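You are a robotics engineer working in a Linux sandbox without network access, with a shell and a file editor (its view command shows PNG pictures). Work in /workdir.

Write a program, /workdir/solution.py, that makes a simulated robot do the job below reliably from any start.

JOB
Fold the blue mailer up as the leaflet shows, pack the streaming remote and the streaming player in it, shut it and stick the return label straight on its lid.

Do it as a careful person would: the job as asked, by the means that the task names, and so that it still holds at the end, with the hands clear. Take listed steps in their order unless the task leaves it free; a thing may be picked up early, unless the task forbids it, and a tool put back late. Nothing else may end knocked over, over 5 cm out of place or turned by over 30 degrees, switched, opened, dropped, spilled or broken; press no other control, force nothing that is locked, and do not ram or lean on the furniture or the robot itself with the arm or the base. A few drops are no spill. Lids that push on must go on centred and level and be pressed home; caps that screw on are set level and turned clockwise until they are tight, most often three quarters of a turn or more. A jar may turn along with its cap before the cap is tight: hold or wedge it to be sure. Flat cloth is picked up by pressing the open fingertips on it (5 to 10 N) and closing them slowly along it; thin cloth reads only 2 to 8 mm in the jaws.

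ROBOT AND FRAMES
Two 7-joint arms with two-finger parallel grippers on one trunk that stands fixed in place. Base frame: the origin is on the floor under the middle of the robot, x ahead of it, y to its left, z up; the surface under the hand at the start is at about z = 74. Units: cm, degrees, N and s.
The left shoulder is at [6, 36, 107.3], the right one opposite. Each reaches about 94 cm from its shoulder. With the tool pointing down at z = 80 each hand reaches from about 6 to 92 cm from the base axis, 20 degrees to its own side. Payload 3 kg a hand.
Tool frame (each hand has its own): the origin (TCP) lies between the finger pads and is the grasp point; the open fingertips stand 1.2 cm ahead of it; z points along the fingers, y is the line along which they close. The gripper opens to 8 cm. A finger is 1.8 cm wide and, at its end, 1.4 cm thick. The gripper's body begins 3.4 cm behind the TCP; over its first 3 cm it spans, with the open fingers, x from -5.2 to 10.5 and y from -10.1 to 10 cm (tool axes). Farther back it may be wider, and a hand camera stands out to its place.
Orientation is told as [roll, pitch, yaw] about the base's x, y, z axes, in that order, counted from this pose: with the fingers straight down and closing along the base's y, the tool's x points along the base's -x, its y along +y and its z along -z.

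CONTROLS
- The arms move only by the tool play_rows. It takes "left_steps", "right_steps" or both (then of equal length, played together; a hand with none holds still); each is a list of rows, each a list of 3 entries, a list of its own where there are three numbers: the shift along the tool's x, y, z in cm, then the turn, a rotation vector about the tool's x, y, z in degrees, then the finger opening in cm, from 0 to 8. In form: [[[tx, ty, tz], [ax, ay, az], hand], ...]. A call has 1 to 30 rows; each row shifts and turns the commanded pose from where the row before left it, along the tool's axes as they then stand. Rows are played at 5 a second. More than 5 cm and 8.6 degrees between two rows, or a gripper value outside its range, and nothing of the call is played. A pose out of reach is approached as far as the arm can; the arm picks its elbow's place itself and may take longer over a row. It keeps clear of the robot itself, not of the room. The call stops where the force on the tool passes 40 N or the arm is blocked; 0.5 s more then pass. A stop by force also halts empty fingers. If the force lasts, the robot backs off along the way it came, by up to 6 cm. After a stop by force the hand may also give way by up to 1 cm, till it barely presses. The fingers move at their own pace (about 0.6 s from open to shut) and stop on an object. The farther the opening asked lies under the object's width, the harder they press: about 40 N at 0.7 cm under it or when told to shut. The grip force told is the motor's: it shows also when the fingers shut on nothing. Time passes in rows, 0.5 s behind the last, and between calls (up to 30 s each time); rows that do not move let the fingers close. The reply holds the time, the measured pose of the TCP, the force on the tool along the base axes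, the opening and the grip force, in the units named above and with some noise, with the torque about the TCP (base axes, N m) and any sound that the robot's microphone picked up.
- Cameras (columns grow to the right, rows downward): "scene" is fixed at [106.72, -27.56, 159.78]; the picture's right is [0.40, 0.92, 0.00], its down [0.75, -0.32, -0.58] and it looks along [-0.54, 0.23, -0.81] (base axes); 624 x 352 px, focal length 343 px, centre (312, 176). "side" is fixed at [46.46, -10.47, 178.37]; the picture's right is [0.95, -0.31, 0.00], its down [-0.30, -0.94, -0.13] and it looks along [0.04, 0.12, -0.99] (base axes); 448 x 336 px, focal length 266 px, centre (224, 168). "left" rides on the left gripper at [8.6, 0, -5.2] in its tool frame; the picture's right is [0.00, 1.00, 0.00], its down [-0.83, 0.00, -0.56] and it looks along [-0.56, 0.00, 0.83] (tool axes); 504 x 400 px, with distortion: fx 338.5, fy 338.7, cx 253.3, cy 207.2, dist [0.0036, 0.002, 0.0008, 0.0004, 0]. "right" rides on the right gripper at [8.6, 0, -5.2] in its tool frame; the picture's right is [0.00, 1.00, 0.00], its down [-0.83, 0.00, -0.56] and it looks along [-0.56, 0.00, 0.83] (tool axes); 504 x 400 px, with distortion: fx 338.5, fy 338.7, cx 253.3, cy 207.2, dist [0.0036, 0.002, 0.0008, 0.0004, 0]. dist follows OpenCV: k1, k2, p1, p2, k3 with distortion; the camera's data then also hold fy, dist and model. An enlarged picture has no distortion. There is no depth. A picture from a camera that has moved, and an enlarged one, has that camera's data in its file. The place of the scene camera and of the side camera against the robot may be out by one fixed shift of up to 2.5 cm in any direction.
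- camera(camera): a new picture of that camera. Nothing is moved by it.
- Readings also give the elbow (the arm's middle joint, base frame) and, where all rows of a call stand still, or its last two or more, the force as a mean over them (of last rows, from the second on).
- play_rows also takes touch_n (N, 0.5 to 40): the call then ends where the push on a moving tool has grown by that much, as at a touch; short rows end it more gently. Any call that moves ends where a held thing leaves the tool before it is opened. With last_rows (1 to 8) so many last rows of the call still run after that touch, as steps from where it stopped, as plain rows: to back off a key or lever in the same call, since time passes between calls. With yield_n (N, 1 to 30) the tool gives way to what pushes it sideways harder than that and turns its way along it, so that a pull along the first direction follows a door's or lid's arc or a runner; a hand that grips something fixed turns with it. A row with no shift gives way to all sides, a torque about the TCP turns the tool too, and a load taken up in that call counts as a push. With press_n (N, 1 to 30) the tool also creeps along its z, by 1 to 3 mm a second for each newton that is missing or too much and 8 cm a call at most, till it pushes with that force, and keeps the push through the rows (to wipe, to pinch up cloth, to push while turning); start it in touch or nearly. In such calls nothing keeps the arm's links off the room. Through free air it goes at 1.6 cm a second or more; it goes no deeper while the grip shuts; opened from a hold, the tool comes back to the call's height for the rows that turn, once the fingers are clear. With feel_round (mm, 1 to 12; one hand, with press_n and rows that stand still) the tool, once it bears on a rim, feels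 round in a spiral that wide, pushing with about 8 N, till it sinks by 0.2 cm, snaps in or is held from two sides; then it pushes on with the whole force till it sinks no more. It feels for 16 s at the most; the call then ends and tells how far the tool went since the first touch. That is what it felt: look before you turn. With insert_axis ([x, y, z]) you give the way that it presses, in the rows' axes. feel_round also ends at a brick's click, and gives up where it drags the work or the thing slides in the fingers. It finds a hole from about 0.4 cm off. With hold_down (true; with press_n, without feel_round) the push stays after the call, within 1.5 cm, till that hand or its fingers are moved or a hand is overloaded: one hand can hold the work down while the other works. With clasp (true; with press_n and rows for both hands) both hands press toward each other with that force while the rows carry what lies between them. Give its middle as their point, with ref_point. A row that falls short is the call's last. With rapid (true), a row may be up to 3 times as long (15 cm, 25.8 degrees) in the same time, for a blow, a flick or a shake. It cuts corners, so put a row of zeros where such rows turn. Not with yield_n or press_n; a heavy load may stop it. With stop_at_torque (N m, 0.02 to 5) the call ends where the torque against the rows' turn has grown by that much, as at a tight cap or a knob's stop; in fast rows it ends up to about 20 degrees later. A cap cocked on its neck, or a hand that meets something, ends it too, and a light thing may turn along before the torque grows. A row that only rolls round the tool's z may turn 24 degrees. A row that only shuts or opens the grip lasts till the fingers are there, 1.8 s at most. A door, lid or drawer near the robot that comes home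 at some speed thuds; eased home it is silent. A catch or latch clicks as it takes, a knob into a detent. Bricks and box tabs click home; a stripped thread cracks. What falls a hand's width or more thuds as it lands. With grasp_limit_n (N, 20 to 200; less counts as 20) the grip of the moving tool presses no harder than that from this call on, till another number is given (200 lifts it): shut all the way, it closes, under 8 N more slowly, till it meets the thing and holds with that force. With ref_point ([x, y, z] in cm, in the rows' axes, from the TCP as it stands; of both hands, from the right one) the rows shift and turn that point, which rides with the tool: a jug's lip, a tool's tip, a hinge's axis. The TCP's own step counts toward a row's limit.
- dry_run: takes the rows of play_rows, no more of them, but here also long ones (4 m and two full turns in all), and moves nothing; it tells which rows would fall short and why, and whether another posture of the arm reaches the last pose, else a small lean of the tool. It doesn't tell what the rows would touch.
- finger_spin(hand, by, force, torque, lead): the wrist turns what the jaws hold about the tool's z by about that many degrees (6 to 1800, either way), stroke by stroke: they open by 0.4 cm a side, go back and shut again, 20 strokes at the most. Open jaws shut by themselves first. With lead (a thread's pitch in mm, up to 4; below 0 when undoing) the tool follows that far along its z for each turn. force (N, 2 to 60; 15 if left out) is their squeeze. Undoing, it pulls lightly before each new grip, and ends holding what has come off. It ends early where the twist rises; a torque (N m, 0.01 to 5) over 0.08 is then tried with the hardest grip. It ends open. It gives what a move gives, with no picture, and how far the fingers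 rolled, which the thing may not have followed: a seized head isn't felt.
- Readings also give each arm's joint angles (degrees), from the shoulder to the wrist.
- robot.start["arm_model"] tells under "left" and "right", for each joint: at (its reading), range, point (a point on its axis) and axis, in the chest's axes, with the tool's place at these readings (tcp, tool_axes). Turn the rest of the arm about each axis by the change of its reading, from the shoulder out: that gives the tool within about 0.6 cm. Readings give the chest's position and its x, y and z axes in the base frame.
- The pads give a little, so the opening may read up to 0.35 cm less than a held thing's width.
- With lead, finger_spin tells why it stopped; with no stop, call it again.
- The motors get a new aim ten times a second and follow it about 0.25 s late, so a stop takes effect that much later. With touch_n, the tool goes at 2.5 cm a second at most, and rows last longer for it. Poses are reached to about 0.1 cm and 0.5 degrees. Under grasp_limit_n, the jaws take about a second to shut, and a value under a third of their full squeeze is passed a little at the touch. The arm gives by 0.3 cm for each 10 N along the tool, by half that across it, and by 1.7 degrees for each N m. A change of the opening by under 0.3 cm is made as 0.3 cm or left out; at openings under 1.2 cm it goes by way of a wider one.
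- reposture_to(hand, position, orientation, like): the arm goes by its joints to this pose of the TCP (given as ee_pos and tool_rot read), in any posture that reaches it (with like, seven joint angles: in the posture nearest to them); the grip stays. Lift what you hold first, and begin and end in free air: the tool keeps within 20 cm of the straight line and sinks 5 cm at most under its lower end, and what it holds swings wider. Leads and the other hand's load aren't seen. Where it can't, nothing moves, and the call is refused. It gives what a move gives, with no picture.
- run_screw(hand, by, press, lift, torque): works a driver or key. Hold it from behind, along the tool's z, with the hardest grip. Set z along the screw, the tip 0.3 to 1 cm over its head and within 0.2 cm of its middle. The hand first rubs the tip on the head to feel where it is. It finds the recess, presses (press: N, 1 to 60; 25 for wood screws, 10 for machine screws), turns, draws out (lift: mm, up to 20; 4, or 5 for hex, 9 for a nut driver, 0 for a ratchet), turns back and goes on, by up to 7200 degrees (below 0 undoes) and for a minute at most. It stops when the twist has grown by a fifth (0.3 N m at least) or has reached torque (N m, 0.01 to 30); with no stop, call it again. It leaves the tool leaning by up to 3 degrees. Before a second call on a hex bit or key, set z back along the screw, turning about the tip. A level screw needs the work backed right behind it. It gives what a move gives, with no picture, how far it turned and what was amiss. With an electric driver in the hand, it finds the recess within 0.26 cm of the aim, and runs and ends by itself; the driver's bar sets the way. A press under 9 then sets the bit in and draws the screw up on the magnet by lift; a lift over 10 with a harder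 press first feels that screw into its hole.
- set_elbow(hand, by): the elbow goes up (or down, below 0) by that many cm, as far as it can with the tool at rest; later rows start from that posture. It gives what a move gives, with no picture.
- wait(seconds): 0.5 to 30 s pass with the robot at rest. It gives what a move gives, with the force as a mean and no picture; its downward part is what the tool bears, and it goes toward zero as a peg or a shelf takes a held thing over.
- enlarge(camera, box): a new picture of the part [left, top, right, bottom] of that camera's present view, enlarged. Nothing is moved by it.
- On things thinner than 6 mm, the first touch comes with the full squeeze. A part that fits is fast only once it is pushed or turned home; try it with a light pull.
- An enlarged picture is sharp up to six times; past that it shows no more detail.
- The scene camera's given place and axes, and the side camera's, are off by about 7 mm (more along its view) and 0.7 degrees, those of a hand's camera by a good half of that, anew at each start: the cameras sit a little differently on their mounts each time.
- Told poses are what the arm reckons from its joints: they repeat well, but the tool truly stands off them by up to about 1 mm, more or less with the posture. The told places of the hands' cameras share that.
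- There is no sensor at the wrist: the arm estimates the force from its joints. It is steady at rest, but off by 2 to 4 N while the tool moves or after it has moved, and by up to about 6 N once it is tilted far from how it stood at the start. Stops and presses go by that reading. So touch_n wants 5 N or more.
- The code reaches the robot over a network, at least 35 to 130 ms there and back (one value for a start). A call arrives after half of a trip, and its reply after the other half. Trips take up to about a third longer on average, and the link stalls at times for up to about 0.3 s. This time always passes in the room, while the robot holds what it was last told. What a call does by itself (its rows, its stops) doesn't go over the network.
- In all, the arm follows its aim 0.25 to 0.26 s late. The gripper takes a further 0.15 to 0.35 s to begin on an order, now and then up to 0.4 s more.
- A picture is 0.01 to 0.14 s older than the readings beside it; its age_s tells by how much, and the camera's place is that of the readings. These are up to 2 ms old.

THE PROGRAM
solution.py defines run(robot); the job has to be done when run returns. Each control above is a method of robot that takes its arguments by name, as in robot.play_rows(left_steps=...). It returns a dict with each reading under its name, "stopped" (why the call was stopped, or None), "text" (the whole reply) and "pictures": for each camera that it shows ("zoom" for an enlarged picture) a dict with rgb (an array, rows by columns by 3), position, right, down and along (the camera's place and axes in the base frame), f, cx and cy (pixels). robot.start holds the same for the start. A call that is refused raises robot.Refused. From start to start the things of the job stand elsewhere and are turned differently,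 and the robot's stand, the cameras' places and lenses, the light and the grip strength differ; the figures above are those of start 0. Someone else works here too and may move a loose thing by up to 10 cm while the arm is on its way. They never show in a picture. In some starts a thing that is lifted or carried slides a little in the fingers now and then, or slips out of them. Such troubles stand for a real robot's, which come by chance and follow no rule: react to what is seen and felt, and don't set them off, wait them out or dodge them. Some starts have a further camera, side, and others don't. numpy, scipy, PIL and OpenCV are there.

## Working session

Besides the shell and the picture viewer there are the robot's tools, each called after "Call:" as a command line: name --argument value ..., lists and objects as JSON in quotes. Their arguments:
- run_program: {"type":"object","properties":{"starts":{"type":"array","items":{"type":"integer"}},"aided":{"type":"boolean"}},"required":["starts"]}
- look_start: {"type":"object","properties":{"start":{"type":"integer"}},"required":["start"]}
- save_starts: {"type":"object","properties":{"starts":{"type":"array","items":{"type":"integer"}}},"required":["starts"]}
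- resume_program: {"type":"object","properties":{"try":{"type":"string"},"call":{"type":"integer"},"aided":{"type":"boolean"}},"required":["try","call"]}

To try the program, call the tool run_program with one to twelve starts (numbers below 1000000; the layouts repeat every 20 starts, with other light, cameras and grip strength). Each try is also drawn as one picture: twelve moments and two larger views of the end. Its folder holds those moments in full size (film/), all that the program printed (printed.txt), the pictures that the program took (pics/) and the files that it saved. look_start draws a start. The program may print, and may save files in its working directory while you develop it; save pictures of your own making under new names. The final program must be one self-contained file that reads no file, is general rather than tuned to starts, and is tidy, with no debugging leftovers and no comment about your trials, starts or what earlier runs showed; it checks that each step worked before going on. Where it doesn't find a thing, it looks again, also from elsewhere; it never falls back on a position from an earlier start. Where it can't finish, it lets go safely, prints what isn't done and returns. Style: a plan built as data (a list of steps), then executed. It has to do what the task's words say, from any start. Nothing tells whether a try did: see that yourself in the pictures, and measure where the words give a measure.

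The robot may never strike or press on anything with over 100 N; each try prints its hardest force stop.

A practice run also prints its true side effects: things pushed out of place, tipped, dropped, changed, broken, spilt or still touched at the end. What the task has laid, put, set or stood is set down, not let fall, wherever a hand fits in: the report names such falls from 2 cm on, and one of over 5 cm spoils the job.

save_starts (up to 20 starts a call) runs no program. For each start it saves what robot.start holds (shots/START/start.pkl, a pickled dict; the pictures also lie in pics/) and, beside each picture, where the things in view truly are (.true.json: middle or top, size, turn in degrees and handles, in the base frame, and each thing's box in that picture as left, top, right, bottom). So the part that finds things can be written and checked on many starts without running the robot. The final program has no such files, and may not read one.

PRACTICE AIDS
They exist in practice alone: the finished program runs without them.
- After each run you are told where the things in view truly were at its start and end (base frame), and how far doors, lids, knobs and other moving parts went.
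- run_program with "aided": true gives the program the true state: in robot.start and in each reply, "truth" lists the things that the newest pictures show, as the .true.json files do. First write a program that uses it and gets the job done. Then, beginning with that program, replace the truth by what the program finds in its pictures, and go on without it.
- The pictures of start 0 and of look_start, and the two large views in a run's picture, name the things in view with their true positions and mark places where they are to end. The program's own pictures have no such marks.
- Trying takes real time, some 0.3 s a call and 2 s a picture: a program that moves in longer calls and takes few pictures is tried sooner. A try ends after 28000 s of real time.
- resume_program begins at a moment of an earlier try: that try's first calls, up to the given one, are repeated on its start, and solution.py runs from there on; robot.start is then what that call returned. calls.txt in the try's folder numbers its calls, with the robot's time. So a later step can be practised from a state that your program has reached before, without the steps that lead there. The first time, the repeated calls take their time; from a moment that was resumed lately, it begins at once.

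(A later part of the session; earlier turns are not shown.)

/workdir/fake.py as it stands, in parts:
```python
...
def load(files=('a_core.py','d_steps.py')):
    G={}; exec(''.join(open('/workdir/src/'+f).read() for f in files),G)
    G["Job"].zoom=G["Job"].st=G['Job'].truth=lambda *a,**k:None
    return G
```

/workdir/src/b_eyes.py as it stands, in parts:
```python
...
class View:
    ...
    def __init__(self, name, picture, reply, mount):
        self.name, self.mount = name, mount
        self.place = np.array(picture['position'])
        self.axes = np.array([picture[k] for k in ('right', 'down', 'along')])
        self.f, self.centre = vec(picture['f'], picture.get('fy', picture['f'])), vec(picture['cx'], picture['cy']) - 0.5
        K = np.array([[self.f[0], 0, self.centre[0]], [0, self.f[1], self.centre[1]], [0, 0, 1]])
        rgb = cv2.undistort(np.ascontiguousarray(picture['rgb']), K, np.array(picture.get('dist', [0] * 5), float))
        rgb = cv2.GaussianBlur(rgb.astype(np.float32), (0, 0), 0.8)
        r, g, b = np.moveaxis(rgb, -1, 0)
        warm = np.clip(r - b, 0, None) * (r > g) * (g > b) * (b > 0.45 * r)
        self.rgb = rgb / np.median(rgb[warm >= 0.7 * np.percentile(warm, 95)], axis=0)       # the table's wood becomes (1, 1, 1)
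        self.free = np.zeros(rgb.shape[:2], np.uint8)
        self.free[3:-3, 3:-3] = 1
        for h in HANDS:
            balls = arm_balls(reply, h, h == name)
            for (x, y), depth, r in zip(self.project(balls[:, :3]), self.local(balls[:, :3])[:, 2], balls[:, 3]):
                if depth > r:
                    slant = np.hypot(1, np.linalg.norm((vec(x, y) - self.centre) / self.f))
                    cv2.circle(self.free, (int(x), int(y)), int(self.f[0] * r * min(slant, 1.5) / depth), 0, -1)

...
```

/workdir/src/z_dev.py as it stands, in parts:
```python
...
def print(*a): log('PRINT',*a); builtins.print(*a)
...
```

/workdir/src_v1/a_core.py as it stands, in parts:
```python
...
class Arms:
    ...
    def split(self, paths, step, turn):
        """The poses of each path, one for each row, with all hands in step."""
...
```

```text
truly, parts that move: blue mailer right inner wall turns from 90 (shut) to 0 (open) degrees: 0 at the start, 0 to 112.2 on the way, 93.9 at the end; blue mailer right wall top turns from 90 (shut) to 0 (open) degrees: 0 at the start, 0 to 99.5 on the way, 85.4 at the end; blue mailer right back ear turns from 90 (shut) to 0 (open) degrees: 0 at the start, -1.2 to 166.5 on the way, 89.5 at the end; blue mailer right outer wall turns from 90 (shut) to 0 (open) degrees: -0 at the start, -0 to 94.4 on the way, 89.5 at the end; blue mailer right lid wing turns from 90 (shut) to 0 (open) degrees: 0 at the start, -7.1 to 172 on the way, 92.8 at the end; blue mailer right front ear turns from 90 (shut) to 0 (open) degrees: -0 at the start, -39.5 to 166 on the way, 89.5 at the end; blue mailer left front ear turns from 90 (shut) to 0 (open) degrees: -0 at the start, -39.5 to 166.9 on the way, 89.5 at the end; blue mailer left wall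 top turns from 90 (shut) to 0 (open) degrees: 0 at the start, -0.2 to 99.5 on the way, 86.2 at the end
pack the remote: the remote is not in the fingers
The mailer is folded, packed, shut and labelled.

start 2806: the program ran to its end; ended at 1341 s after 578 calls; force stops 0; side effects: none; picture: runs/110_start2806/film.png
truly, at the start (base frame, cm): blue mailer middle [59.4, -23.2, 74.1], turned -102.0 degrees; streaming remote middle [57.5, 18.6, 74.8], turned 78.0 degrees; blue mailer inside top [59.8, -23.3, 74.3], turned -102.0 degrees; streaming player middle [75.7, 21.1, 74.8], turned -93.0 degrees; return label middle [65.6, -50.1, 81.5], turned -75.0 degrees; blue mailer left front ear middle [53.8, -10.3, 74.1], turned to -0.0 degrees (shut 90.0, open 0.0); blue mailer left inner wall middle [63.5, -4.8, 74.1], turned to 0.0 degrees (shut 90.0, open 0.0); blue mailer right outer wall middle [56.8, -35.2, 74.1], turned to -0.0 degrees (shut 90.0, open 0.0); blue mailer right front ear middle [49.0, -32.5, 74.1], turned to -0.0 degrees (shut 90.0, open 0.0); blue mailer right wall top middle [56.1, -38.4, 74.1], turned to 0.0 degrees (shut 90.0, open 0.0); blue mailer left wall top middle [62.8, -7.9, 74.1], turned to 0.0 degrees (shut 90.0, open 0.0); blue mailer right inner wall middle [55.4, -41.5, 74.1], turned to 0.0 degrees (shut 90.0, open 0.0); blue mailer left outer wall middle [62.1, -11.2, 74.1], turned to -0.0 degrees (shut 90.0, open 0.0); blue mailer right back ear middle [65.0, -36.0, 74.1], turned to 0.0 degrees (shut 90.0, open 0.0); blue mailer front wall middle [51.3, -21.4, 74.1], turned to 0.0 degrees (shut 90.0, open 0.0); blue mailer back wall middle [67.6, -25.0, 74.1], turned to -0.0 degrees (shut 90.0, open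 0.0)
truly, at the end (base frame, cm): blue mailer middle [56.3, -0.4, 74.1], turned -89.0 degrees; streaming remote middle [56.0, -0.1, 75.1], turned 2.0 degrees; blue mailer inside top [56.7, -0.4, 74.3], turned -89.0 degrees; streaming player middle [56.2, 0.2, 76.7], turned -179.0 degrees; return label middle [56.6, -2.2, 80.0], turned -88.0 degrees; label feeder middle [69.5, -49.1, 77.7], turned -75.0 degrees; blue mailer right wall top middle [56.5, -9.4, 80.1], turned to 84.5 degrees (shut 90.0, open 0.0); blue mailer left wall top middle [56.1, 8.6, 80.0], turned to 93.8 degrees (shut 90.0, open 0.0); blue mailer right front ear middle [53.4, -9.5, 77.0], turned to 89.5 degrees (shut 90.0, open 0.0); blue mailer right outer wall middle [56.5, -9.8, 77.1], turned to 89.5 degrees (shut 90.0, open 0.0); blue mailer right lid wing middle [56.6, -8.6, 77.7], turned to 91.5 degrees (shut 90.0, open 0.0); blue mailer right inner wall middle [56.5, -9.1, 77.2], turned to 94.7 degrees (shut 90.0, open 0.0); blue mailer left outer wall middle [56.0, 8.9, 77.1], turned to 89.5 degrees (shut 90.0, open 0.0); blue mailer left front ear middle [53.0, 8.5, 77.0], turned to 89.5 degrees (shut 90.0, open 0.0)
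truly, parts that move: blue mailer left front ear turns from 90 (shut) to 0 (open) degrees: -0 at the start, -32.6 to 166.5 on the way, 89.5 at the end; blue mailer left inner wall turns from 90 (shut) to 0 (open) degrees: 0 at the start, 0 to 102.2 on the way, 85.5 at the end; blue mailer right outer wall turns from 90 (shut) to 0 (open) degrees: -0 at the start, -0 to 94 on the way, 89.5 at the end; blue mailer right front ear turns from 90 (shut) to 0 (open) degrees: -0 at the start, -32.6 to 168.3 on the way, 89.5 at the end; blue mailer right wall top turns from 90 (shut) to 0 (open) degrees: 0 at the start, 0 to 98.3 on the way, 84.5 at the end; blue mailer left wall top turns from 90 (shut) to 0 (open) degrees: 0 at the start, -0.3 to 99.5 on the way, 93.8 at the end; blue mailer right inner wall turns from 90 (shut) to 0 (open) degrees: 0 at the start, -0.1 to 115.4 on the way, 94.7 at the end; blue mailer left outer wall turns from 90 (shut) to 0 (open) degrees: -0 at the start, -0 to 90.5 on the way, 89.5 at the end
The mailer is folded, packed, shut and labelled.

start 2911: the program ran to its end; ended at 1409 s after 621 calls; force stops 0; side effects: none; picture: runs/110_start2911/film.png
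truly, at the start (base frame, cm): blue mailer middle [44.7, -10.8, 74.1], turned -106.0 degrees; streaming remote middle [44.3, 20.9, 74.8], turned -64.0 degrees; blue mailer inside top [45.1, -11.0, 74.3], turned -106.0 degrees; streaming player middle [60.2, 17.0, 74.8], turned -97.0 degrees; return label middle [51.8, -43.6, 81.5], turned -59.0 degrees; label feeder middle [55.3, -41.5, 77.7], turned -59.0 degrees; blue mailer right inner wall middle [39.4, -28.9, 74.1], turned to 0.0 degrees (shut 90.0, open 0.0); blue mailer right back ear middle [49.4, -24.1, 74.1], turned to 0.0 degrees (shut 90.0, open 0.0); blue mailer right wall top middle [40.3, -25.8, 74.1], turned to 0.0 degrees (shut 90.0, open 0.0); blue mailer right outer wall middle [41.3, -22.6, 74.1], turned to -0.0 degrees (shut 90.0, open 0.0); blue mailer right lid wing middle [57.7, -25.5, 74.1], turned to 0.0 degrees (shut 90.0, open 0.0); blue mailer right front ear middle [33.6, -19.4, 74.1], turned to -0.0 degrees (shut 90.0, open 0.0); blue mailer back wall middle [52.8, -13.2, 74.1], turned to -0.0 degrees (shut 90.0, open 0.0); blue mailer lid middle [60.6, -15.5, 74.1], turned to -0.0 degrees (shut 90.0, open 0.0); blue mailer front wall middle [36.8, -8.5, 74.1], turned to 0.0 degrees (shut 90.0, open 0.0); blue mailer tuck flap middle [68.1, -17.8, 74.1], turned to -0.0 degrees (shut 90.0, open 0.0)
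truly, at the end (base frame, cm): blue mailer middle [54.7, -0.1, 74.1], turned -88.0 degrees; streaming remote middle [54.3, 0.1, 75.1], turned 1.0 degrees; blue mailer inside top [55.1, -0.1, 74.3], turned -88.0 degrees; streaming player middle [54.5, 0.2, 76.7], turned -179.0 degrees; return label middle [54.8, -2.2, 80.0], turned -88.0 degrees; label feeder middle [55.3, -41.5, 77.7], turned -59.0 degrees; teal t-shirt middle [73.0, 43.3, 78.1], its own corners (two of the hem, then the upper outer ends) [[79.4, 43.3, 74.6], [73.3, 43.1, 74.6], [69.5, 52.7, 74.6], [78.0, 35.2, 74.6]], the middle of its top edge [65.4, 46.2, 75.1], 18% lying open; blue mailer right wall top middle [55.0, -9.1, 80.1], turned to 82.5 degrees (shut 90.0, open 0.0); blue mailer left wall top middle [54.4, 8.9, 80.0], turned to 93.7 degrees (shut 90.0, open 0.0); blue mailer right outer wall middle [55.0, -9.4, 77.1], turned to 89.6 degrees (shut 90.0, open 0.0); blue mailer right front ear middle [51.9, -9.2, 77.0], turned to 89.5 degrees (shut 90.0, open 0.0); blue mailer left outer wall middle [54.4, 9.3, 77.1], turned to 89.5 degrees (shut 90.0, open 0.0); network plug middle [66.6, -53.8, 74.6], turned 90.0 degrees; blue mailer left front ear middle [51.3, 8.8, 77.0], turned to 89.5 degrees (shut 90.0, open 0.0); blue mailer right lid wing middle [55.1, -8.2, 77.7], turned to 91.6 degrees (shut 90.0, open 0.0); blue mailer right inner wall middle [55.0, -8.7, 77.2], turned to 96.7 degrees (shut 90.0, open 0.0)
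truly, parts that move: blue mailer right inner wall turns from 90 (shut) to 0 (open) degrees: 0 at the start, 0 to 105.5 on the way, 96.7 at the end; blue mailer right back ear turns from 90 (shut) to 0 (open) degrees: 0 at the start, -1.2 to 165.5 on the way, 89.5 at the end; blue mailer right wall top turns from 90 (shut) to 0 (open) degrees: 0 at the start, 0 to 99.5 on the way, 82.5 at the end; blue mailer right outer wall turns from 90 (shut) to 0 (open) degrees: -0 at the start, -0 to 93.3 on the way, 89.6 at the end; blue mailer right lid wing turns from 90 (shut) to 0 (open) degrees: 0 at the start, -3 to 172 on the way, 91.6 at the end; blue mailer right front ear turns from 90 (shut) to 0 (open) degrees: -0 at the start, -44.1 to 167.1 on the way, 89.5 at the end; blue mailer back wall turns from 90 (shut) to 0 (open) degrees: -0 at the start, -0.3 to 138.5 on the way, 91 at the end; blue mailer lid turns from 90 (shut) to 0 (open) degrees: -0 at the start, -100 to 91.5 on the way, 91.5 at the end
crease the front wall: the crease front stands at 137 degrees
The mailer is folded, packed, shut and labelled.

start 3013: the program ran to its end; ended at 1673 s after 776 calls; force stops 3, the hardest at 44 N; side effects: none; picture: runs/110_start3013/film.png
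truly, at the start (base frame, cm): blue mailer middle [54.5, 0.2, 74.1], turned -79.0 degrees; streaming remote middle [47.2, 38.6, 74.8], turned 169.0 degrees; blue mailer inside top [54.9, 0.3, 74.3], turned -79.0 degrees; streaming player middle [62.5, 30.9, 74.8], turned 157.0 degrees; return label middle [51.2, -34.1, 81.5], turned -104.0 degrees; label feeder middle [55.1, -35.2, 77.7], turned -104.0 degrees; blue mailer right inner wall middle [57.9, -18.3, 74.1], turned to 0.0 degrees (shut 90.0, open 0.0); blue mailer right wall top middle [57.3, -15.1, 74.1], turned to 0.0 degrees (shut 90.0, open 0.0); blue mailer right outer wall middle [56.7, -11.9, 74.1], turned to -0.0 degrees (shut 90.0, open 0.0); blue mailer right back ear middle [64.6, -9.5, 74.1], turned to 0.0 degrees (shut 90.0, open 0.0); blue mailer right front ear middle [48.5, -12.5, 74.1], turned to -0.0 degrees (shut 90.0, open 0.0); blue mailer right lid wing middle [72.7, -6.9, 74.1], turned to 0.0 degrees (shut 90.0, open 0.0); blue mailer left inner wall middle [51.0, 18.7, 74.1], turned to 0.0 degrees (shut 90.0, open 0.0); network plug middle [71.6, -43.8, 74.6], turned 90.0 degrees; blue mailer left wall top middle [51.6, 15.5, 74.1], turned to 0.0 degrees (shut 90.0, open 0.0); blue mailer left outer wall middle [52.2, 12.3, 74.1], turned to -0.0 degrees (shut 90.0, open 0.0)
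truly, at the end (base frame, cm): blue mailer middle [56.1, 4.4, 74.1], turned -89.0 degrees; streaming remote middle [55.7, 4.8, 75.1], turned -180.0 degrees; blue mailer inside top [56.5, 4.4, 74.3], turned -89.0 degrees; streaming player middle [56.0, 4.7, 76.7], turned -179.0 degrees; return label middle [56.0, 2.3, 80.0], turned -89.0 degrees; label feeder middle [55.1, -35.1, 77.7], turned -104.0 degrees; blue mailer left wall top middle [56.0, 13.5, 80.1], turned to 88.4 degrees (shut 90.0, open 0.0); blue mailer left front ear middle [53.0, 13.4, 77.0], turned to 89.5 degrees (shut 90.0, open 0.0); blue mailer left outer wall middle [56.0, 13.8, 77.1], turned to 89.5 degrees (shut 90.0, open 0.0); blue mailer left lid wing middle [56.1, 12.7, 77.7], turned to 89.1 degrees (shut 90.0, open 0.0); blue mailer left inner wall middle [56.0, 13.1, 77.2], turned to 90.9 degrees (shut 90.0, open 0.0); blue mailer left back ear middle [59.0, 13.5, 76.9], turned to 89.5 degrees (shut 90.0, open 0.0); network plug middle [71.6, -43.8, 74.6], turned 90.0 degrees; network plug middle [71.6, -48.2, 74.6], turned 90.0 degrees
truly, parts that move: blue mailer right inner wall turns from 90 (shut) to 0 (open) degrees: 0 at the start, 0 to 124.2 on the way, 95.4 at the end; blue mailer right wall top turns from 90 (shut) to 0 (open) degrees: 0 at the start, 0 to 85.2 on the way, 83.9 at the end; blue mailer right outer wall turns from 90 (shut) to 0 (open) degrees: -0 at the start, -0 to 94.1 on the way, 89.6 at the end; blue mailer right back ear turns from 90 (shut) to 0 (open) degrees: 0 at the start, 0 to 172 on the way, 89.5 at the end; blue mailer right front ear turns from 90 (shut) to 0 (open) degrees: -0 at the start, -40.1 to 166.6 on the way, 89.5 at the end; blue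 mailer right lid wing turns from 90 (shut) to 0 (open) degrees: 0 at the start, -3.3 to 171.2 on the way, 90.4 at the end; blue mailer left inner wall turns from 90 (shut) to 0 (open) degrees: 0 at the start, 0 to 106.3 on the way, 90.9 at the end; blue mailer left wall top turns from 90 (shut) to 0 (open) degrees: 0 at the start, -0.3 to 99.4 on the way, 88.4 at the end
roll the right inner wall in and lock it: the tabs have not clicked home
The mailer is folded, packed, shut and labelled.

start 3114: the program ran to its end; ended at 1343 s after 592 calls; force stops 0; side effects: none; picture: runs/110_start3114/film.png
truly, at the start (base frame, cm): blue mailer middle [56.1, -2.4, 74.1], turned -51.0 degrees; streaming remote middle [53.5, 34.5, 74.8], turned 5.0 degrees; blue mailer inside top [56.4, -2.1, 74.3], turned -51.0 degrees; streaming player middle [69.4, 33.7, 74.8], turned 13.0 degrees; return label middle [61.5, -31.0, 81.5], turned -74.0 degrees; blue mailer right front ear middle [56.9, -16.4, 74.1], turned to -0.0 degrees (shut 90.0, open 0.0); label feeder middle [65.4, -29.9, 77.7], turned -74.0 degrees; blue mailer front wall middle [49.7, -7.6, 74.1], turned to 0.0 degrees (shut 90.0, open 0.0); blue mailer left lid wing middle [62.5, 16.1, 74.1], turned to 0.0 degrees (shut 90.0, open 0.0); blue mailer right outer wall middle [63.9, -11.9, 74.1], turned to -0.0 degrees (shut 90.0, open 0.0); blue mailer right wall top middle [65.9, -14.5, 74.1], turned to 0.0 degrees (shut 90.0, open 0.0); blue mailer right inner wall middle [68.0, -17.0, 74.1], turned to 0.0 degrees (shut 90.0, open 0.0); blue mailer left back ear middle [55.4, 11.6, 74.1], turned to 0.0 degrees (shut 90.0, open 0.0); blue mailer left inner wall middle [44.3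, 12.2, 74.1], turned to 0.0 degrees (shut 90.0, open 0.0); blue mailer left wall top middle [46.3, 9.7, 74.1], turned to 0.0 degrees (shut 90.0, open 0.0); blue mailer left front ear middle [42.6, 1.3, 74.1], turned to -0.0 degrees (shut 90.0, open 0.0)
truly, at the end (base frame, cm): blue mailer middle [56.2, 9.1, 74.1], turned -91.0 degrees; streaming remote middle [56.0, 9.2, 75.1], turned -1.0 degrees; blue mailer inside top [56.6, 9.1, 74.3], turned -91.0 degrees; streaming player middle [56.3, 9.4, 76.7], turned 0.0 degrees; return label middle [56.4, 7.2, 80.0], turned -88.0 degrees; bottom letter boxes door middle [74.7, -60.6, 107.0], turned to 0.0 degrees (shut 0.0, open 105.0); blue mailer left wall top middle [56.3, 18.2, 80.1], turned to 90.1 degrees (shut 90.0, open 0.0); label feeder middle [65.4, -29.9, 77.7], turned -74.0 degrees; blue mailer left front ear middle [53.3, 18.2, 77.0], turned to 89.5 degrees (shut 90.0, open 0.0); blue mailer left outer wall middle [56.3, 18.5, 77.1], turned to 89.5 degrees (shut 90.0, open 0.0); blue mailer left lid wing middle [56.4, 17.2, 77.7], turned to 92.4 degrees (shut 90.0, open 0.0); blue mailer left inner wall middle [56.3, 17.8, 77.2], turned to 89.2 degrees (shut 90.0, open 0.0); blue mailer left back ear middle [59.3, 18.1, 76.9], turned to 89.5 degrees (shut 90.0, open 0.0); blue mailer lid middle [56.3, 9.1, 79.8], turned to 91.5 degrees (shut 90.0, open 0.0); blue mailer front wall middle [50.8, 9.2, 77.1], turned to 89.4 degrees (shut 90.0, open 0.0); blue mailer tuck flap middle [51.1, 9.2, 77.0], turned to 88.1 degrees (shut 90.0, open 0.0)
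truly, parts that move: blue mailer right front ear turns from 90 (shut) to 0 (open) degrees: -0 at the start, -36.4 to 169.3 on the way, 89.5 at the end; blue mailer front wall turns from 90 (shut) to 0 (open) degrees: 0 at the start, 0 to 152.6 on the way, 89.4 at the end; blue mailer left lid wing turns from 90 (shut) to 0 (open) degrees: 0 at the start, 0 to 172 on the way, 92.4 at the end; blue mailer right outer wall turns from 90 (shut) to 0 (open) degrees: -0 at the start, -0 to 94.4 on the way, 89.5 at the end; blue mailer right wall top turns from 90 (shut) to 0 (open) degrees: 0 at the start, 0 to 99.3 on the way, 84.8 at the end; blue mailer right inner wall turns from 90 (shut) to 0 (open) degrees: 0 at the start, 0 to 111.9 on the way, 94.5 at the end; blue mailer left back ear turns from 90 (shut) to 0 (open) degrees: 0 at the start, -4.1 to 165.9 on the way, 89.5 at the end; blue mailer left inner wall turns from 90 (shut) to 0 (open) degrees: 0 at the start, 0 to 108.1 on the way, 89.2 at the end
The mailer is folded, packed, shut and labelled.

start 3219: the program ran to its end; ended at 1347 s after 583 calls; force stops 1, the hardest at 40 N; side effects: none; picture: runs/110_start3219/film.png
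truly, at the start (base frame, cm): blue mailer middle [58.6, -4.1, 74.1], turned -99.0 degrees; streaming remote middle [58.0, 28.8, 74.8], turned 29.0 degrees; blue mailer inside top [59.0, -4.2, 74.3], turned -99.0 degrees; streaming player middle [75.9, 22.7, 74.8], turned 177.0 degrees; return label middle [65.1, -36.7, 81.5], turned -115.0 degrees; blue mailer right inner wall middle [55.7, -22.7, 74.1], turned to 0.0 degrees (shut 90.0, open 0.0); blue mailer right wall top middle [56.2, -19.5, 74.1], turned to 0.0 degrees (shut 90.0, open 0.0); label feeder middle [68.7, -38.4, 77.7], turned -115.0 degrees; blue mailer right outer wall middle [56.7, -16.3, 74.1], turned to -0.0 degrees (shut 90.0, open 0.0); blue mailer left front ear middle [52.2, 8.3, 74.1], turned to -0.0 degrees (shut 90.0, open 0.0); blue mailer right back ear middle [65.0, -16.6, 74.1], turned to 0.0 degrees (shut 90.0, open 0.0); blue mailer left inner wall middle [61.4, 14.5, 74.1], turned to 0.0 degrees (shut 90.0, open 0.0); blue mailer left wall top middle [61.0, 11.3, 74.1], turned to 0.0 degrees (shut 90.0, open 0.0); blue mailer left outer wall middle [60.5, 8.0, 74.1], turned to -0.0 degrees (shut 90.0, open 0.0); blue mailer right front ear middle [48.7, -14.1, 74.1], turned to -0.0 degrees (shut 90.0, open 0.0); blue mailer right lid wing middle [73.4, -16.9, 74.1], turned to 0.0 degrees (shut 90.0, open 0.0)
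truly, at the end (base frame, cm): blue mailer middle [55.3, 2.5, 74.1], turned -90.0 degrees; streaming remote middle [55.0, 2.6, 75.1], turned 0.0 degrees; blue mailer inside top [55.7, 2.5, 74.3], turned -90.0 degrees; streaming player middle [55.3, 2.6, 76.7], turned -180.0 degrees; return label middle [55.1, 0.7, 80.0], turned -90.0 degrees; label feeder middle [68.7, -38.4, 77.7], turned -115.0 degrees; blue mailer left wall top middle [55.2, 11.6, 80.1], turned to 88.0 degrees (shut 90.0, open 0.0); blue mailer left outer wall middle [55.2, 11.9, 77.1], turned to 89.5 degrees (shut 90.0, open 0.0); blue mailer left front ear middle [52.2, 11.5, 77.0], turned to 89.5 degrees (shut 90.0, open 0.0); blue mailer left lid wing middle [55.3, 10.7, 77.7], turned to 91.9 degrees (shut 90.0, open 0.0); blue mailer left inner wall middle [55.2, 11.2, 77.2], turned to 91.3 degrees (shut 90.0, open 0.0); blue mailer left back ear middle [58.2, 11.5, 76.9], turned to 89.5 degrees (shut 90.0, open 0.0); blue mailer right wall top middle [55.3, -6.5, 80.1], turned to 88.0 degrees (shut 90.0, open 0.0)
truly, parts that move: blue mailer right inner wall turns from 90 (shut) to 0 (open) degrees: 0 at the start, 0 to 113.8 on the way, 91.3 at the end; blue mailer right wall top turns from 90 (shut) to 0 (open) degrees: 0 at the start, 0 to 99.5 on the way, 88 at the end; blue mailer right outer wall turns from 90 (shut) to 0 (open) degrees: -0 at the start, -0 to 94.3 on the way, 89.5 at the end; blue mailer left front ear turns from 90 (shut) to 0 (open) degrees: -0 at the start, -39.3 to 168.1 on the way, 89.5 at the end; blue mailer right back ear turns from 90 (shut) to 0 (open) degrees: 0 at the start, -1.2 to 167.5 on the way, 89.5 at the end; blue mailer left inner wall turns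 from 90 (shut) to 0 (open) degrees: 0 at the start, 0 to 105.8 on the way, 91.3 at the end; blue mailer left wall top turns from 90 (shut) to 0 (open) degrees: 0 at the start, -0.2 to 99.5 on the way, 88 at the end; blue mailer left outer wall turns from 90 (shut) to 0 (open) degrees: -0 at the start, -0.1 to 90.5 on the way, 89.5 at the end
The mailer is folded, packed, shut and labelled.
```

```bash
cd /workdir && ls runs/110_start2209 runs/110_start2209/film && ls runs/110_start2209/pics | tail -8 && cat runs/110_start*/printed.txt
```

```text
runs/110_start2209:
calls.txt
film
film.png
pics
printed.txt
solution.py

runs/110_start2209/film:
00_0s.png
01_37s.png
02_95s.png
03_146s.png
04_232s.png
05_325s.png
06_512s.png
07_706s.png
08_874s.png
09_1024s.png
10_1261s.png
11_1420s.png
668_right.json
668_right.png
670_left.json
670_left.png
673_left.json
673_left.png
674_right.json
674_right.png
pack the player: the player is not in the fingers
The mailer is folded, packed, shut and labelled.
The mailer is folded, packed, shut and labelled.
The mailer is folded, packed, shut and labelled.
pack the player: the player is not in the fingers
The mailer is folded, packed, shut and labelled.
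The mailer is folded, packed, shut and labelled.
pack the remote: the remote is not in the fingers
The mailer is folded, packed, shut and labelled.
The mailer is folded, packed, shut and labelled.
crease the front wall: the crease front stands at 137 degrees
The mailer is folded, packed, shut and labelled.
roll the right inner wall in and lock it: the tabs have not clicked home
The mailer is folded, packed, shut and labelled.
The mailer is folded, packed, shut and labelled.
The mailer is folded, packed, shut and labelled.
```

View /workdir/runs/110_start3013/film.png

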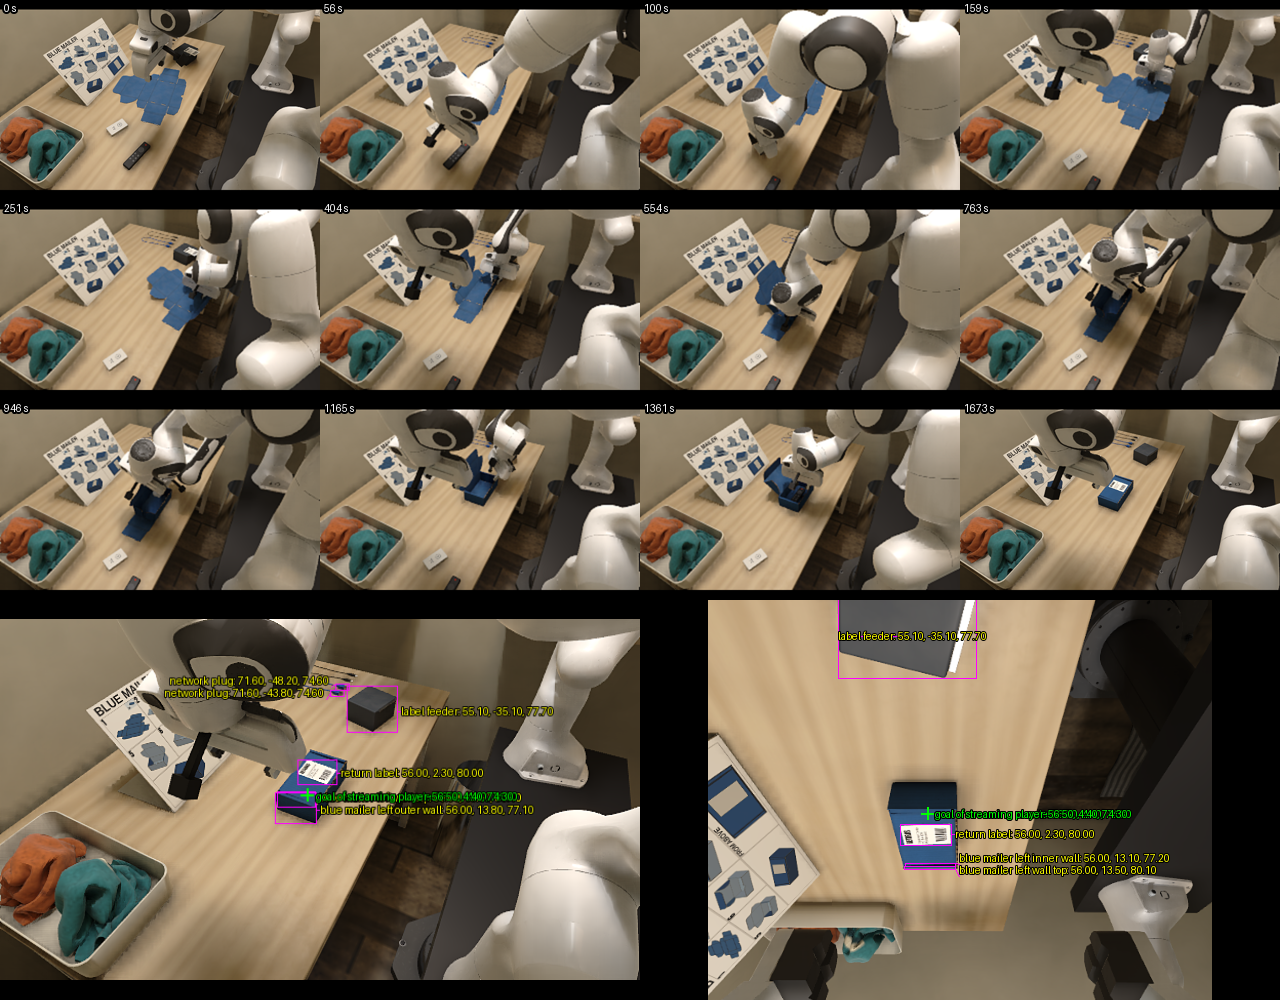

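```bash
cd /workdir && python3 - <<'E'
import glob, json, cv2, numpy as np, os
tiles=[]
ends={2209:(55.5,-0.5),2317:(53,4.8),2416:(54.7,1.1),2503:(55.5,11.2),2604:(55.5,2),2705:(56,6.8),2806:(56.3,-.4),2911:(54.7,-.1),3013:(56.1,4.4),3114:(56.2,9.1),3219:(55.3,2.5)}
for s,(x,y) in ends.items():
    fs=sorted(glob.glob(f'runs/110_start{s}/pics/*.png'),key=lambda f:int(os.path.basename(f).split('_')[0]))
    best=None
    for f in fs[-2:]:
        J=json.load(open(f[:-4]+'.json')); im=cv2.imread(f)
        if best is None: print(s,os.path.basename(f),list(J)[:12]) if s==2209 else None
        P=np.array(J['position']);R=np.array([J['right'],J['down'],J['along']])
        sc=13; u,v=np.meshgrid(np.arange(24*sc),np.arange(18*sc))
        W=np.stack([x+9-v/sc,y+12-u/sc,np.full(u.shape,80.0)],-1)-P
        C=W@R.T; mx=(J['f']*C[...,0]/C[...,2]+J['cx']).astype('f4'); my=(J['f']*C[...,1]/C[...,2]+J['cy']).astype('f4')
        t=cv2.remap(im,mx,my,cv2.INTER_CUBIC)
        q=(t.sum(-1)>0).mean()-0.01*np.linalg.norm(P-[x,y,80])
        if best is None or q>best[0]: best=(q,t)
    t=best[1]; cv2.putText(t,str(s),(4,16),0,.55,(0,0,255),2); tiles.append(t)
tiles.append(np.zeros_like(tiles[0]))
cv2.imwrite('v/a.png',np.vstack([np.hstack(tiles[i:i+4]) for i in (0,4,8)]))
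E
for s in 2209 2503 2705; do echo == $s; wc -l runs/110_start$s/calls.txt; done; sed -n 1,150p src/e_pack.py
```

```text
2209 673_left.png ['position', 'right', 'down', 'along', 'f', 'cx', 'cy', 'fy', 'dist', 'model', 'age_s']
== 2209
613 runs/110_start2209/calls.txt
== 2503
633 runs/110_start2503/calls.txt
== 2705
615 runs/110_start2705/calls.txt


class Job(Folding):
    """Adds the things to pack and the label."""

    def hover(self, slab, R=None):
        """Go over a thing with the left hand, turned to take it or as R has it, until a close look finds it there."""
        for _ in range(4):
            place = self.place.get(slab) or self.find('left', slab, vec(self.edge + 22, 32, TABLE), 32)
            turn = ori(wrap(place.yaw, -90, 180)) if R is None else R
            self.arms.travel('left', (place.o + 15 * Z, turn, 8.0), self.clear)
            seen = self.place[slab] = self.spot(self.view('left'), slab, place.o, 14)
            if seen and np.linalg.norm(seen.o - place.o) < 2:
                return seen
        raise Trouble(slab.name + ' does not stay where it was seen')

    def pick(self, slab):
        """Take a thing across its width and lift it a little."""
        arms, h, place = self.arms, 'left', self.hover(slab)
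        self.place[slab] = None
        pose = place.o + 0.6 * Z, ori(wrap(place.yaw, -90, 180)), min(slab.width + 2.6, 8)
        arms.travel(h, shifted(pose, 2.5 * Z), TABLE)
        arms.settle(h, pose, step=0.4, touch_n=12)
        arms.move(h, [pose[:2] + (slab.width + g,) for g in (2, 1.4, 0.8, 0.4)])
        arms.grip(h, slab.width - 1.2)
        self.carry(slab, shifted(arms.pose[h], 1.9 * Z), step=0.5)

    def carry(self, slab, path, **options):
        """Move with a thing in the fingers. Where the way is barred, it is set down on whatever lies below."""
        arms, h = self.arms, 'left'
        stopped = arms.play({h: path}, rest=1, **options)
        held = abs(arms.width(h) - slab.width + 0.15) < 0.45
        if held and stopped:
            arms.play({h: shifted(arms.pose[h], (TABLE + 0.6 - arms.pose[h][0][2]) * Z)}, step=0.3, touch_n=7)
        if stopped or not held:
            raise Trouble(stopped or slab.name + ' is not in the fingers')

    def release(self, slab):
        self.arms.move('left', [self.arms.pose['left'][:2] + (slab.width + g,) for g in (0, 0.6)], rest=3)

    def check_aside(self, slab, goal):
        self.let_up('left')
        self.place[slab] = Frame(goal, 90)
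        if np.linalg.norm(self.hover(slab).o - goal) > 3:
            raise Trouble(slab.name + ' is not out of the way')

    def set_remote_aside(self):
        goal = vec(max(self.edge + 7, 37.5), min(LEFT_LIMIT + 16, self.end - 7.5), TABLE)
        self.pick(REMOTE)
        self.carry(REMOTE, (goal + 2.5 * Z, ori(-90), REMOTE.width - 1.2), step=1.2, turn=5)
        self.arms.move('left', shifted(self.arms.pose['left'], -1.9 * Z), step=0.3, rest=1)
        self.release(REMOTE)
        self.check_aside(REMOTE, goal)

    def draw_player_aside(self):
        """A fingertip on its top draws the player near and then to the left, which needs less room than a grip."""
        arms, h, goal = self.arms, 'left', vec(self.edge + 18.5, LEFT_LIMIT + 7, TABLE)
        start = self.hover(PLAYER, ori(55)).o
        near = vec(goal[0], np.clip(start[1], LEFT_LIMIT - 7, goal[1]), TABLE)
        poses = [(p + (PLAYER.height - 0.25) * Z, ori(55), 0.0) for p in (start, near, goal)]
        arms.travel(h, shifted(poses[0], 1.5 * Z), TABLE)
        arms.move(h, poses[0], step=0.2, rest=1)
        arms.move(h, poses[1:], step=0.5, rest=1)
        self.check_aside(PLAYER, goal)

    def pack(self, slab, level):
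        """Lay a thing in the box, with its underside at `level`."""
        arms, h = self.arms, 'left'

        def pose(u, z, opening=slab.width - 1.2):
            return self.box.pose(vec(u, 0.5, z), ori(-90), opening)

        def inside():
            return self.spot(self.view_from(h, self.box.o, ori(0, 28, 0), 30), slab, self.box.o + level * Z, 4.5)

        if not self.place[slab] and inside():
            return
        self.pick(slab)
        beside = vec(np.clip(arms.pose[h][0][0], 43, self.state['x'] - 3.5), self.state['y'] + 21, TABLE + 2.5), *pose(0, 0)[1:]
        self.carry(slab, beside, step=1.5, turn=5)
        self.carry(slab, [shifted(beside, 6.2 * Z), pose(-3.5, 8.7)], step=1.5)
        self.carry(slab, [pose(0, 8.2), pose(0, level + 1.6)], step=0.6)
        arms.move(h, pose(0, level + 0.5), step=0.2, rest=1)
        self.release(slab)
        arms.settle(h, [pose(0, 7.5, slab.width + 0.6), pose(-2.5, 9, slab.width + 0.6)], step=0.8)
        if not inside():
            raise Trouble(slab.name + ' is not in the box')

    def take_label(self):
        """Lift the label's free end with one pad, pinch it and peel it off the feeder. Returns which way the wrist is flipped."""
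        arms, h = self.arms, 'right'
        label = self.feeder = self.find(h, LABEL, self.feeder.o, 12)
        s = 1 if label.yaw > np.degrees(np.arctan2(label.o[1] + 36, label.o[0] - 24)) else -1

        def pose(x, z, opening):
            return label.pose(*at((x, 0, z), ori(-90 * s, 45, 180), opening, (0, -s * opening / 2, 0)))

        arms.swing(h, pose(-5.5, 6, 4), (0, 15, 0, 145, 140 * s, 30, -55 * s))
        arms.move(h, [pose(-5.5, -1.7, 4), pose(-2.7, -1.7, 4)], step=0.8, rest=1)
        arms.move(h, [pose(-2.7, -0.4, 2.6), pose(-2.6, 0.85, 1.2)], step=0.3, rest=2)
        arms.grip(h, 0.0)
        self.place[LABEL] = None
        arms.move(h, pose(-0.7, 5, 0), step=0.3, rest=1)
        arms.move(h, pose(-1.5, 9, 0), step=0.6, rest=1)
        return s

    def lay_label(self):
        """Set the label's far end on the lid, roll the rest down behind it, and hold it there while the pad leaves the glue."""
        if not self.place[LABEL] and self.seek('left', LABEL, self.lid, 7):
            return
        arms, h, s = self.arms, 'right', self.take_label()

        def pose(u, z, opening=0.0):
            return self.box.pose(*at((u, -2, RIM + z), ori(-90 * s, 45, 180), opening, (0, -s * opening / 2, 0)))

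        arms.swing(h, pose(-0.7, 15), (25, 16, 12, 127, -95, 28, -58 - 90 * s))
        arms.move(h, pose(-0.7, 5.2), step=0.5, rest=1)
        arms.move(h, [pose(-1.7, 3.6), pose(-2.4, 2.2), pose(-2.6, 1.6)], step=0.2, rest=1)
        self.hold_down('left', self.box.pose(*at((3, -2, RIM + 0.1), ori(-150, 35, 30), 0.0, (FINGER, 0, 0))), 12)
        arms.move(h, [pose(-2.6, 1.6, g) for g in (0.6, 1.2, 1.8)], rest=3)
        arms.move(h, pose(-6.5, 1.6, 1.8), step=0.2, rest=1)
        self.let_up(h, 7)
        self.let_up('left')
        self.park()
        self.label_on_lid()

    @property
    def lid(self):
        """The middle of the shut lid."""
        return self.box.o + (RIM + 0.1) * Z

    def label_on_lid(self):
        return self.find('left', LABEL, self.lid, 7)

    def press_label(self):
        """Dab the label down, from the end that was laid first to the other."""
        arms, h, label = self.arms, 'left', self.label_on_lid()
        dabs = [label.pose(vec(u, 0, 1.0), ori(), opening) for u in np.linspace(3.2, -3.2, 5) for opening in (0.0, 2.9)]
        arms.travel(h, dabs[0], self.clear)
        for pose in dabs:
            arms.settle(h, [(vec(*arms.pose[h][0][:2], pose[0][2]), *arms.pose[h][1:]), pose], step=0.6)
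            arms.move(h, shifted(pose, -0.8 * Z), step=0.3, rest=6, press_n=8)
            arms.resync(h)
        self.let_up(h)

    def inspect_label(self):
        label = self.label_on_lid()
        askew, corners = wrap(label.yaw - self.box.yaw, 0, 180), self.box.local(label.point(LABEL.corners()))
        if abs(askew) > 5 or np.any(np.abs(corners[:, :2]) > (BACK + 0.2, 8.4)):
            raise Trouble(f'it lies {abs(askew):.0f} degrees askew, with its corners at {corners[:, :2].round(1).tolist()}')
```

View /workdir/v/a.png

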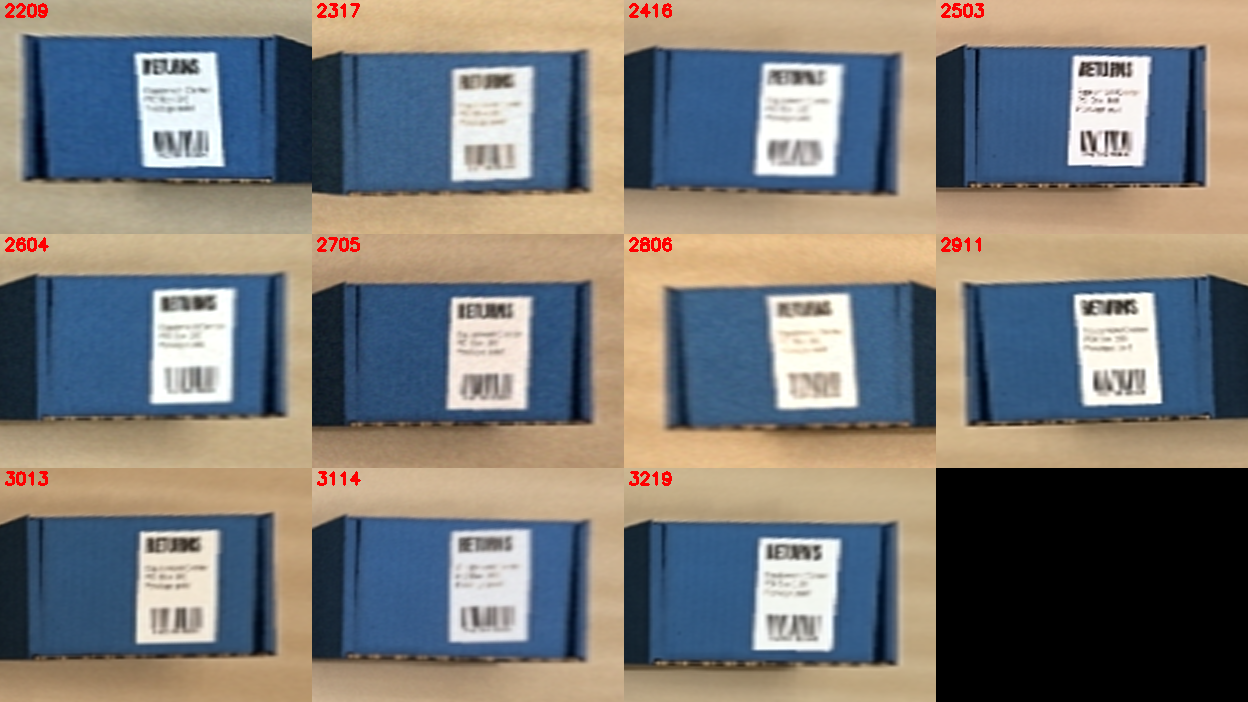

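```bash
cd /workdir && head -3 runs/110_start2209/calls.txt | cut -c1-260; for s in 2209 2503 2705 2317 3013 2604 3219; do echo == $s; grep -nEi "stop|left the|leaves|slip|thud|force" runs/110_start$s/calls.txt | cut -c1-240 | tail -12; done; cmp solution.py runs/110_start3219/solution.py && echo same-as-tested
```

```text
1 3.4 s reposture_to
2 4.6 s play_rows
3 8.2 s reposture_to
== 2209
== 2503
== 2705
== 2317
== 3013
== 2604
== 3219
same-as-tested
```

```bash
cd /workdir && sed -n 1,25p solution.py && cat src/f_plan.py && grep -nE "#" solution.py | cut -c1-200 | sed -E 's/^([0-9]+):.*#/\1 #/' | head -90; grep -nEi "trial|earlier|start [0-9]|debug|todo|truth|aided" solution.py; python3 -m pyflakes solution.py 2>&1 | head
```

```text
"""Fold the blue mailer, pack the remote and the player in it, shut it and stick the return label on its lid.

The mailer is followed by fitting a model of its panels to the pictures of the two hands' cameras.
PLAN lists the steps; each is carried out, checked, and tried again if it has not come out right.
"""
import re
from collections import namedtuple

import numpy as np
import cv2
from scipy.spatial.transform import Rotation

cv2.setNumThreads(1)

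HANDS = ('left', 'right')
SIDE = {'left': 1, 'right': -1}
HAND = {1: 'left', -1: 'right'}
X, Y, Z = np.eye(3)
DOWN = np.diag([-1.0, 1.0, -1.0])
TIP = 1.2           # fingertips ahead of the TCP
TABLE = 74.0


class Trouble(Exception):
    """A step did not come out as it should."""


# ---------------------------------------------------------------- the plan

# How far a step needs the table free on either side of the mailer's middle, and whether the front wall has to overhang the table.
Room = namedtuple('Room', 'right left at_edge', defaults=(False,))
# `expect` gives, for each crease that the step works, its usual angle and the least and the most that will do.
Step = namedtuple('Step', 'what act args room expect', defaults=((), None, {}))


def ears(s):
    return {('back ear', s): (85, 50, 130), ('front ear', s): (85, 62, 130)}


def side_flap(s):
    return {('outer', s): (35, 20, 100), ('inner', s): (2, -40, 180)}


def double_wall(s):
    return {(name, s): (angle, angle - 15, angle + 15) for name, angle in LOCKED.items()}


ATTEMPTS = 4
LEFT_ROOM, RIGHT_ROOM = Room(24, 35.5), Room(37.5, 22)
PLAN = [
    Step('find the mailer, the table edge and the label', Job.survey),
    Step('set the remote aside', Job.set_remote_aside),
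    Step('draw the player aside', Job.draw_player_aside),
    Step('raise the front wall', Job.raise_front, (), Room(24, 40, True), {'front': (56, 47, 110)}),
    Step('bend the back wall', Job.bend_back),
    Step('raise the back wall', Job.raise_back, (), None, {'back': (71, 50, 100), 'lid': (8, -20, 45)}),
    Step('crease the front wall', Job.crease_front, (), LEFT_ROOM,
         {'front': (90, 72, 115), ('front ear', 1): (-20, -70, 30), ('front ear', -1): (-20, -70, 30)}),
    Step('fold the left ears in', Job.fold_ears, (1,), LEFT_ROOM, {**ears(1), 'back': (60, 40, 100)}),
    Step('fold the right ears in', Job.fold_ears, (-1,), RIGHT_ROOM, ears(-1)),
    Step('raise the right side wall', Job.raise_side, (-1,), RIGHT_ROOM, side_flap(-1)),
    Step('roll the right inner wall in and lock it', Job.lock_right, (), RIGHT_ROOM,
         {**double_wall(-1), 'front': (86, 72, 102), 'back': (84, 72, 102), 'lid': (-2, -40, 40)}),
    Step('raise the left side wall', Job.raise_side, (1,), LEFT_ROOM, side_flap(1)),
    Step('roll the left inner wall in and lock it', Job.lock_left, (), LEFT_ROOM, {**double_wall(1), 'lid': (-2, -40, 40)}),
    Step('fold the left wing in', Job.fold_wing, (1,), LEFT_ROOM, {('wing', 1): (92, 70, 130)}),
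    Step('fold the right wing in', Job.fold_wing, (-1,), Room(31.5, 22), {('wing', -1): (92, 70, 130)}),
    Step('fold the tuck flap in', Job.crease_tuck, (), None, {'tuck': (59, 35, 110), 'lid': (-54, -90, -25)}),
    Step('pack the remote', Job.pack, (REMOTE, 0.3)),
    Step('pack the player', Job.pack, (PLAYER, 0.3 + REMOTE.height)),
    Step('bring the lid over', Job.bring_lid_over, (), None, {'lid': (7, -15, 50)}),
    Step('tuck the lid in', Job.tuck_in, (), None, {'lid': (90, 68, 180), 'tuck': (92, 0, 180)}),
    Step('press the lid home', Job.press_lid, (), None, {'lid': (90, 79, 180)}),
    Step('lay the label on the lid', Job.lay_label),
    Step('press the label on', Job.press_label),
    Step('have the label straight and wholly on the lid', Job.inspect_label),
]


def let_go(job):
    """Open the fingers, draw them back and park both hands."""
    arms = job.arms
    for h in HANDS:
        if not arms.parked(h):
            arms.resync(h)
            tip, R, _ = arms.pose[h]
            opening = min(arms.width(h) + 2.5, 8)
            arms.play({h: [(tip, R, opening)] * 4 + [(tip - 5 * R[:, 2], R, opening)]}, step=1.0, again=2)
    job.park()


def usual(step):
    return {name: angles[0] for name, angles in step.expect.items()}


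def check(job, step, more_views=()):
    """See that the creases which the step worked have come to rest as they should."""
    job.look(usual(step), more_views)
    for name, (_, least, most) in step.expect.items():
        if not least <= job.state[name] <= most:
            raise Trouble(f'the crease {name} stands at {job.state[name]:.0f} degrees')


def attempt(job, step):
    if job.state:
        job.clear = max(height(job.state), height({**job.state, **usual(step), 'tilt': 0.0}), TABLE + 9) + 4
    if step.room:
        job.bring(step.room)
    step.act(job, *step.args)
    job.park()
    try:
        check(job, step)
    except Trouble:
        check(job, step, job.front_views())
    job.shape.update({**usual(step), **job.locked})


def attempt_anew(job, step):
    """Let go and find the mailer again, from the front as well, before touching it."""
    let_go(job)
    if job.state:
        job.look(usual(step), job.front_views())
    attempt(job, step)


def succeeds(what, action, job, *args):
    try:
        action(job, *args)
        return True
    except (Trouble, job.robot.Refused) as trouble:
        print(f'{what}: {trouble}')
        return False


def execute(job, plan):
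    for k, step in enumerate(plan):
        if not any(succeeds(step.what, attempt_anew if n else attempt, job, step) for n in range(ATTEMPTS)):
            succeeds('let go', let_go, job)
            print('Not done:', '; '.join(s.what for s in plan[k:]))
            return
    print('The mailer is folded, packed, shut and labelled.')


def run(robot):
    execute(Job(robot), PLAN)
20 # fingertips ahead of the TCP
95 # Out of the way, with the hand's camera looking at the work from the side.
237 # ---------------------------------------------------------------- seeing
239 # a hand's camera, from between its fingertips
268 # the table's wood becomes (1, 1, 1)
367 # the leaflet's print may adjoin it
443 # ---------------------------------------------------------------- the things
451 # Each panel: its parent, a point on its crease, the way it lies from there, and its outline in the flat blank.
467 # the creases' angles, and how far the floor has rocked up about its back
509 # How a thing shows: which pixels may belong to it, and a signal that drops at its outline.
534 # with the label's free end; its middle lies 2.9 cm beyond the label's
591 # ---------------------------------------------------------------- handling the mailer
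592 # Places on the mailer are told in its own frame: u toward the lid, v to the left, z up from the table.
594 # half a finger's width
595 # length of a finger's pad
596 # height of the lid's hinge
597 # thickness of a locked side wall
599 # the hands fold to the right of this y; the things to pack wait beyond it
600 # holds on the front wall: along, height, lean
601 # a fingertip each on the front and the side wall
603 # on the side wall, clear of the closing lid
652 # the angles that the creases should have by now
653 # those that the locked walls hold fast
654 # the mailer as last seen: x, y, yaw and the creases' angles
655 # where the other things were last seen
656 # where the feeder presents the label
657 # x of the table's near edge, y of its left end
658 # a height at which the hands pass over everything
692 # the lid outweighs the floor
699 # it may have tipped over onto its lid
708 # a flap that hardly shows in the outline is better told by its shade
855 # the fingertips slip a little
1080 # curled already: the outer finger stands it up
1127 # a lid that is bent forward has to be led farther
1382 # ---------------------------------------------------------------- the plan
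1384 # How far a step needs the table free on either side of the mailer's middle, and whether the front wall has to overhang the table.
1386 # `expect` gives, for each crease that the step works, its usual angle and the least and the most that will do.
380:                for trial in [{**state, key: state[key] + d * width * fine / 4} for d in (-4, -3, -2, -1, 1, 2, 3, 4)]:
381:                    value = worth(trial)
383:                        best, state = value, trial
558:    trials = [{**FLAT, 'x': x - 5.6 * cs(a)[0], 'y': y - 5.6 * cs(a)[1], 'yaw': float(a)} for a in range(-180, 180, 6)]
559:    return fit.search(max(trials, key=fit.scorer(trials[0])), {'x': 4, 'y': 4, 'yaw': 10})
python3.13: No module named pyflakes
```

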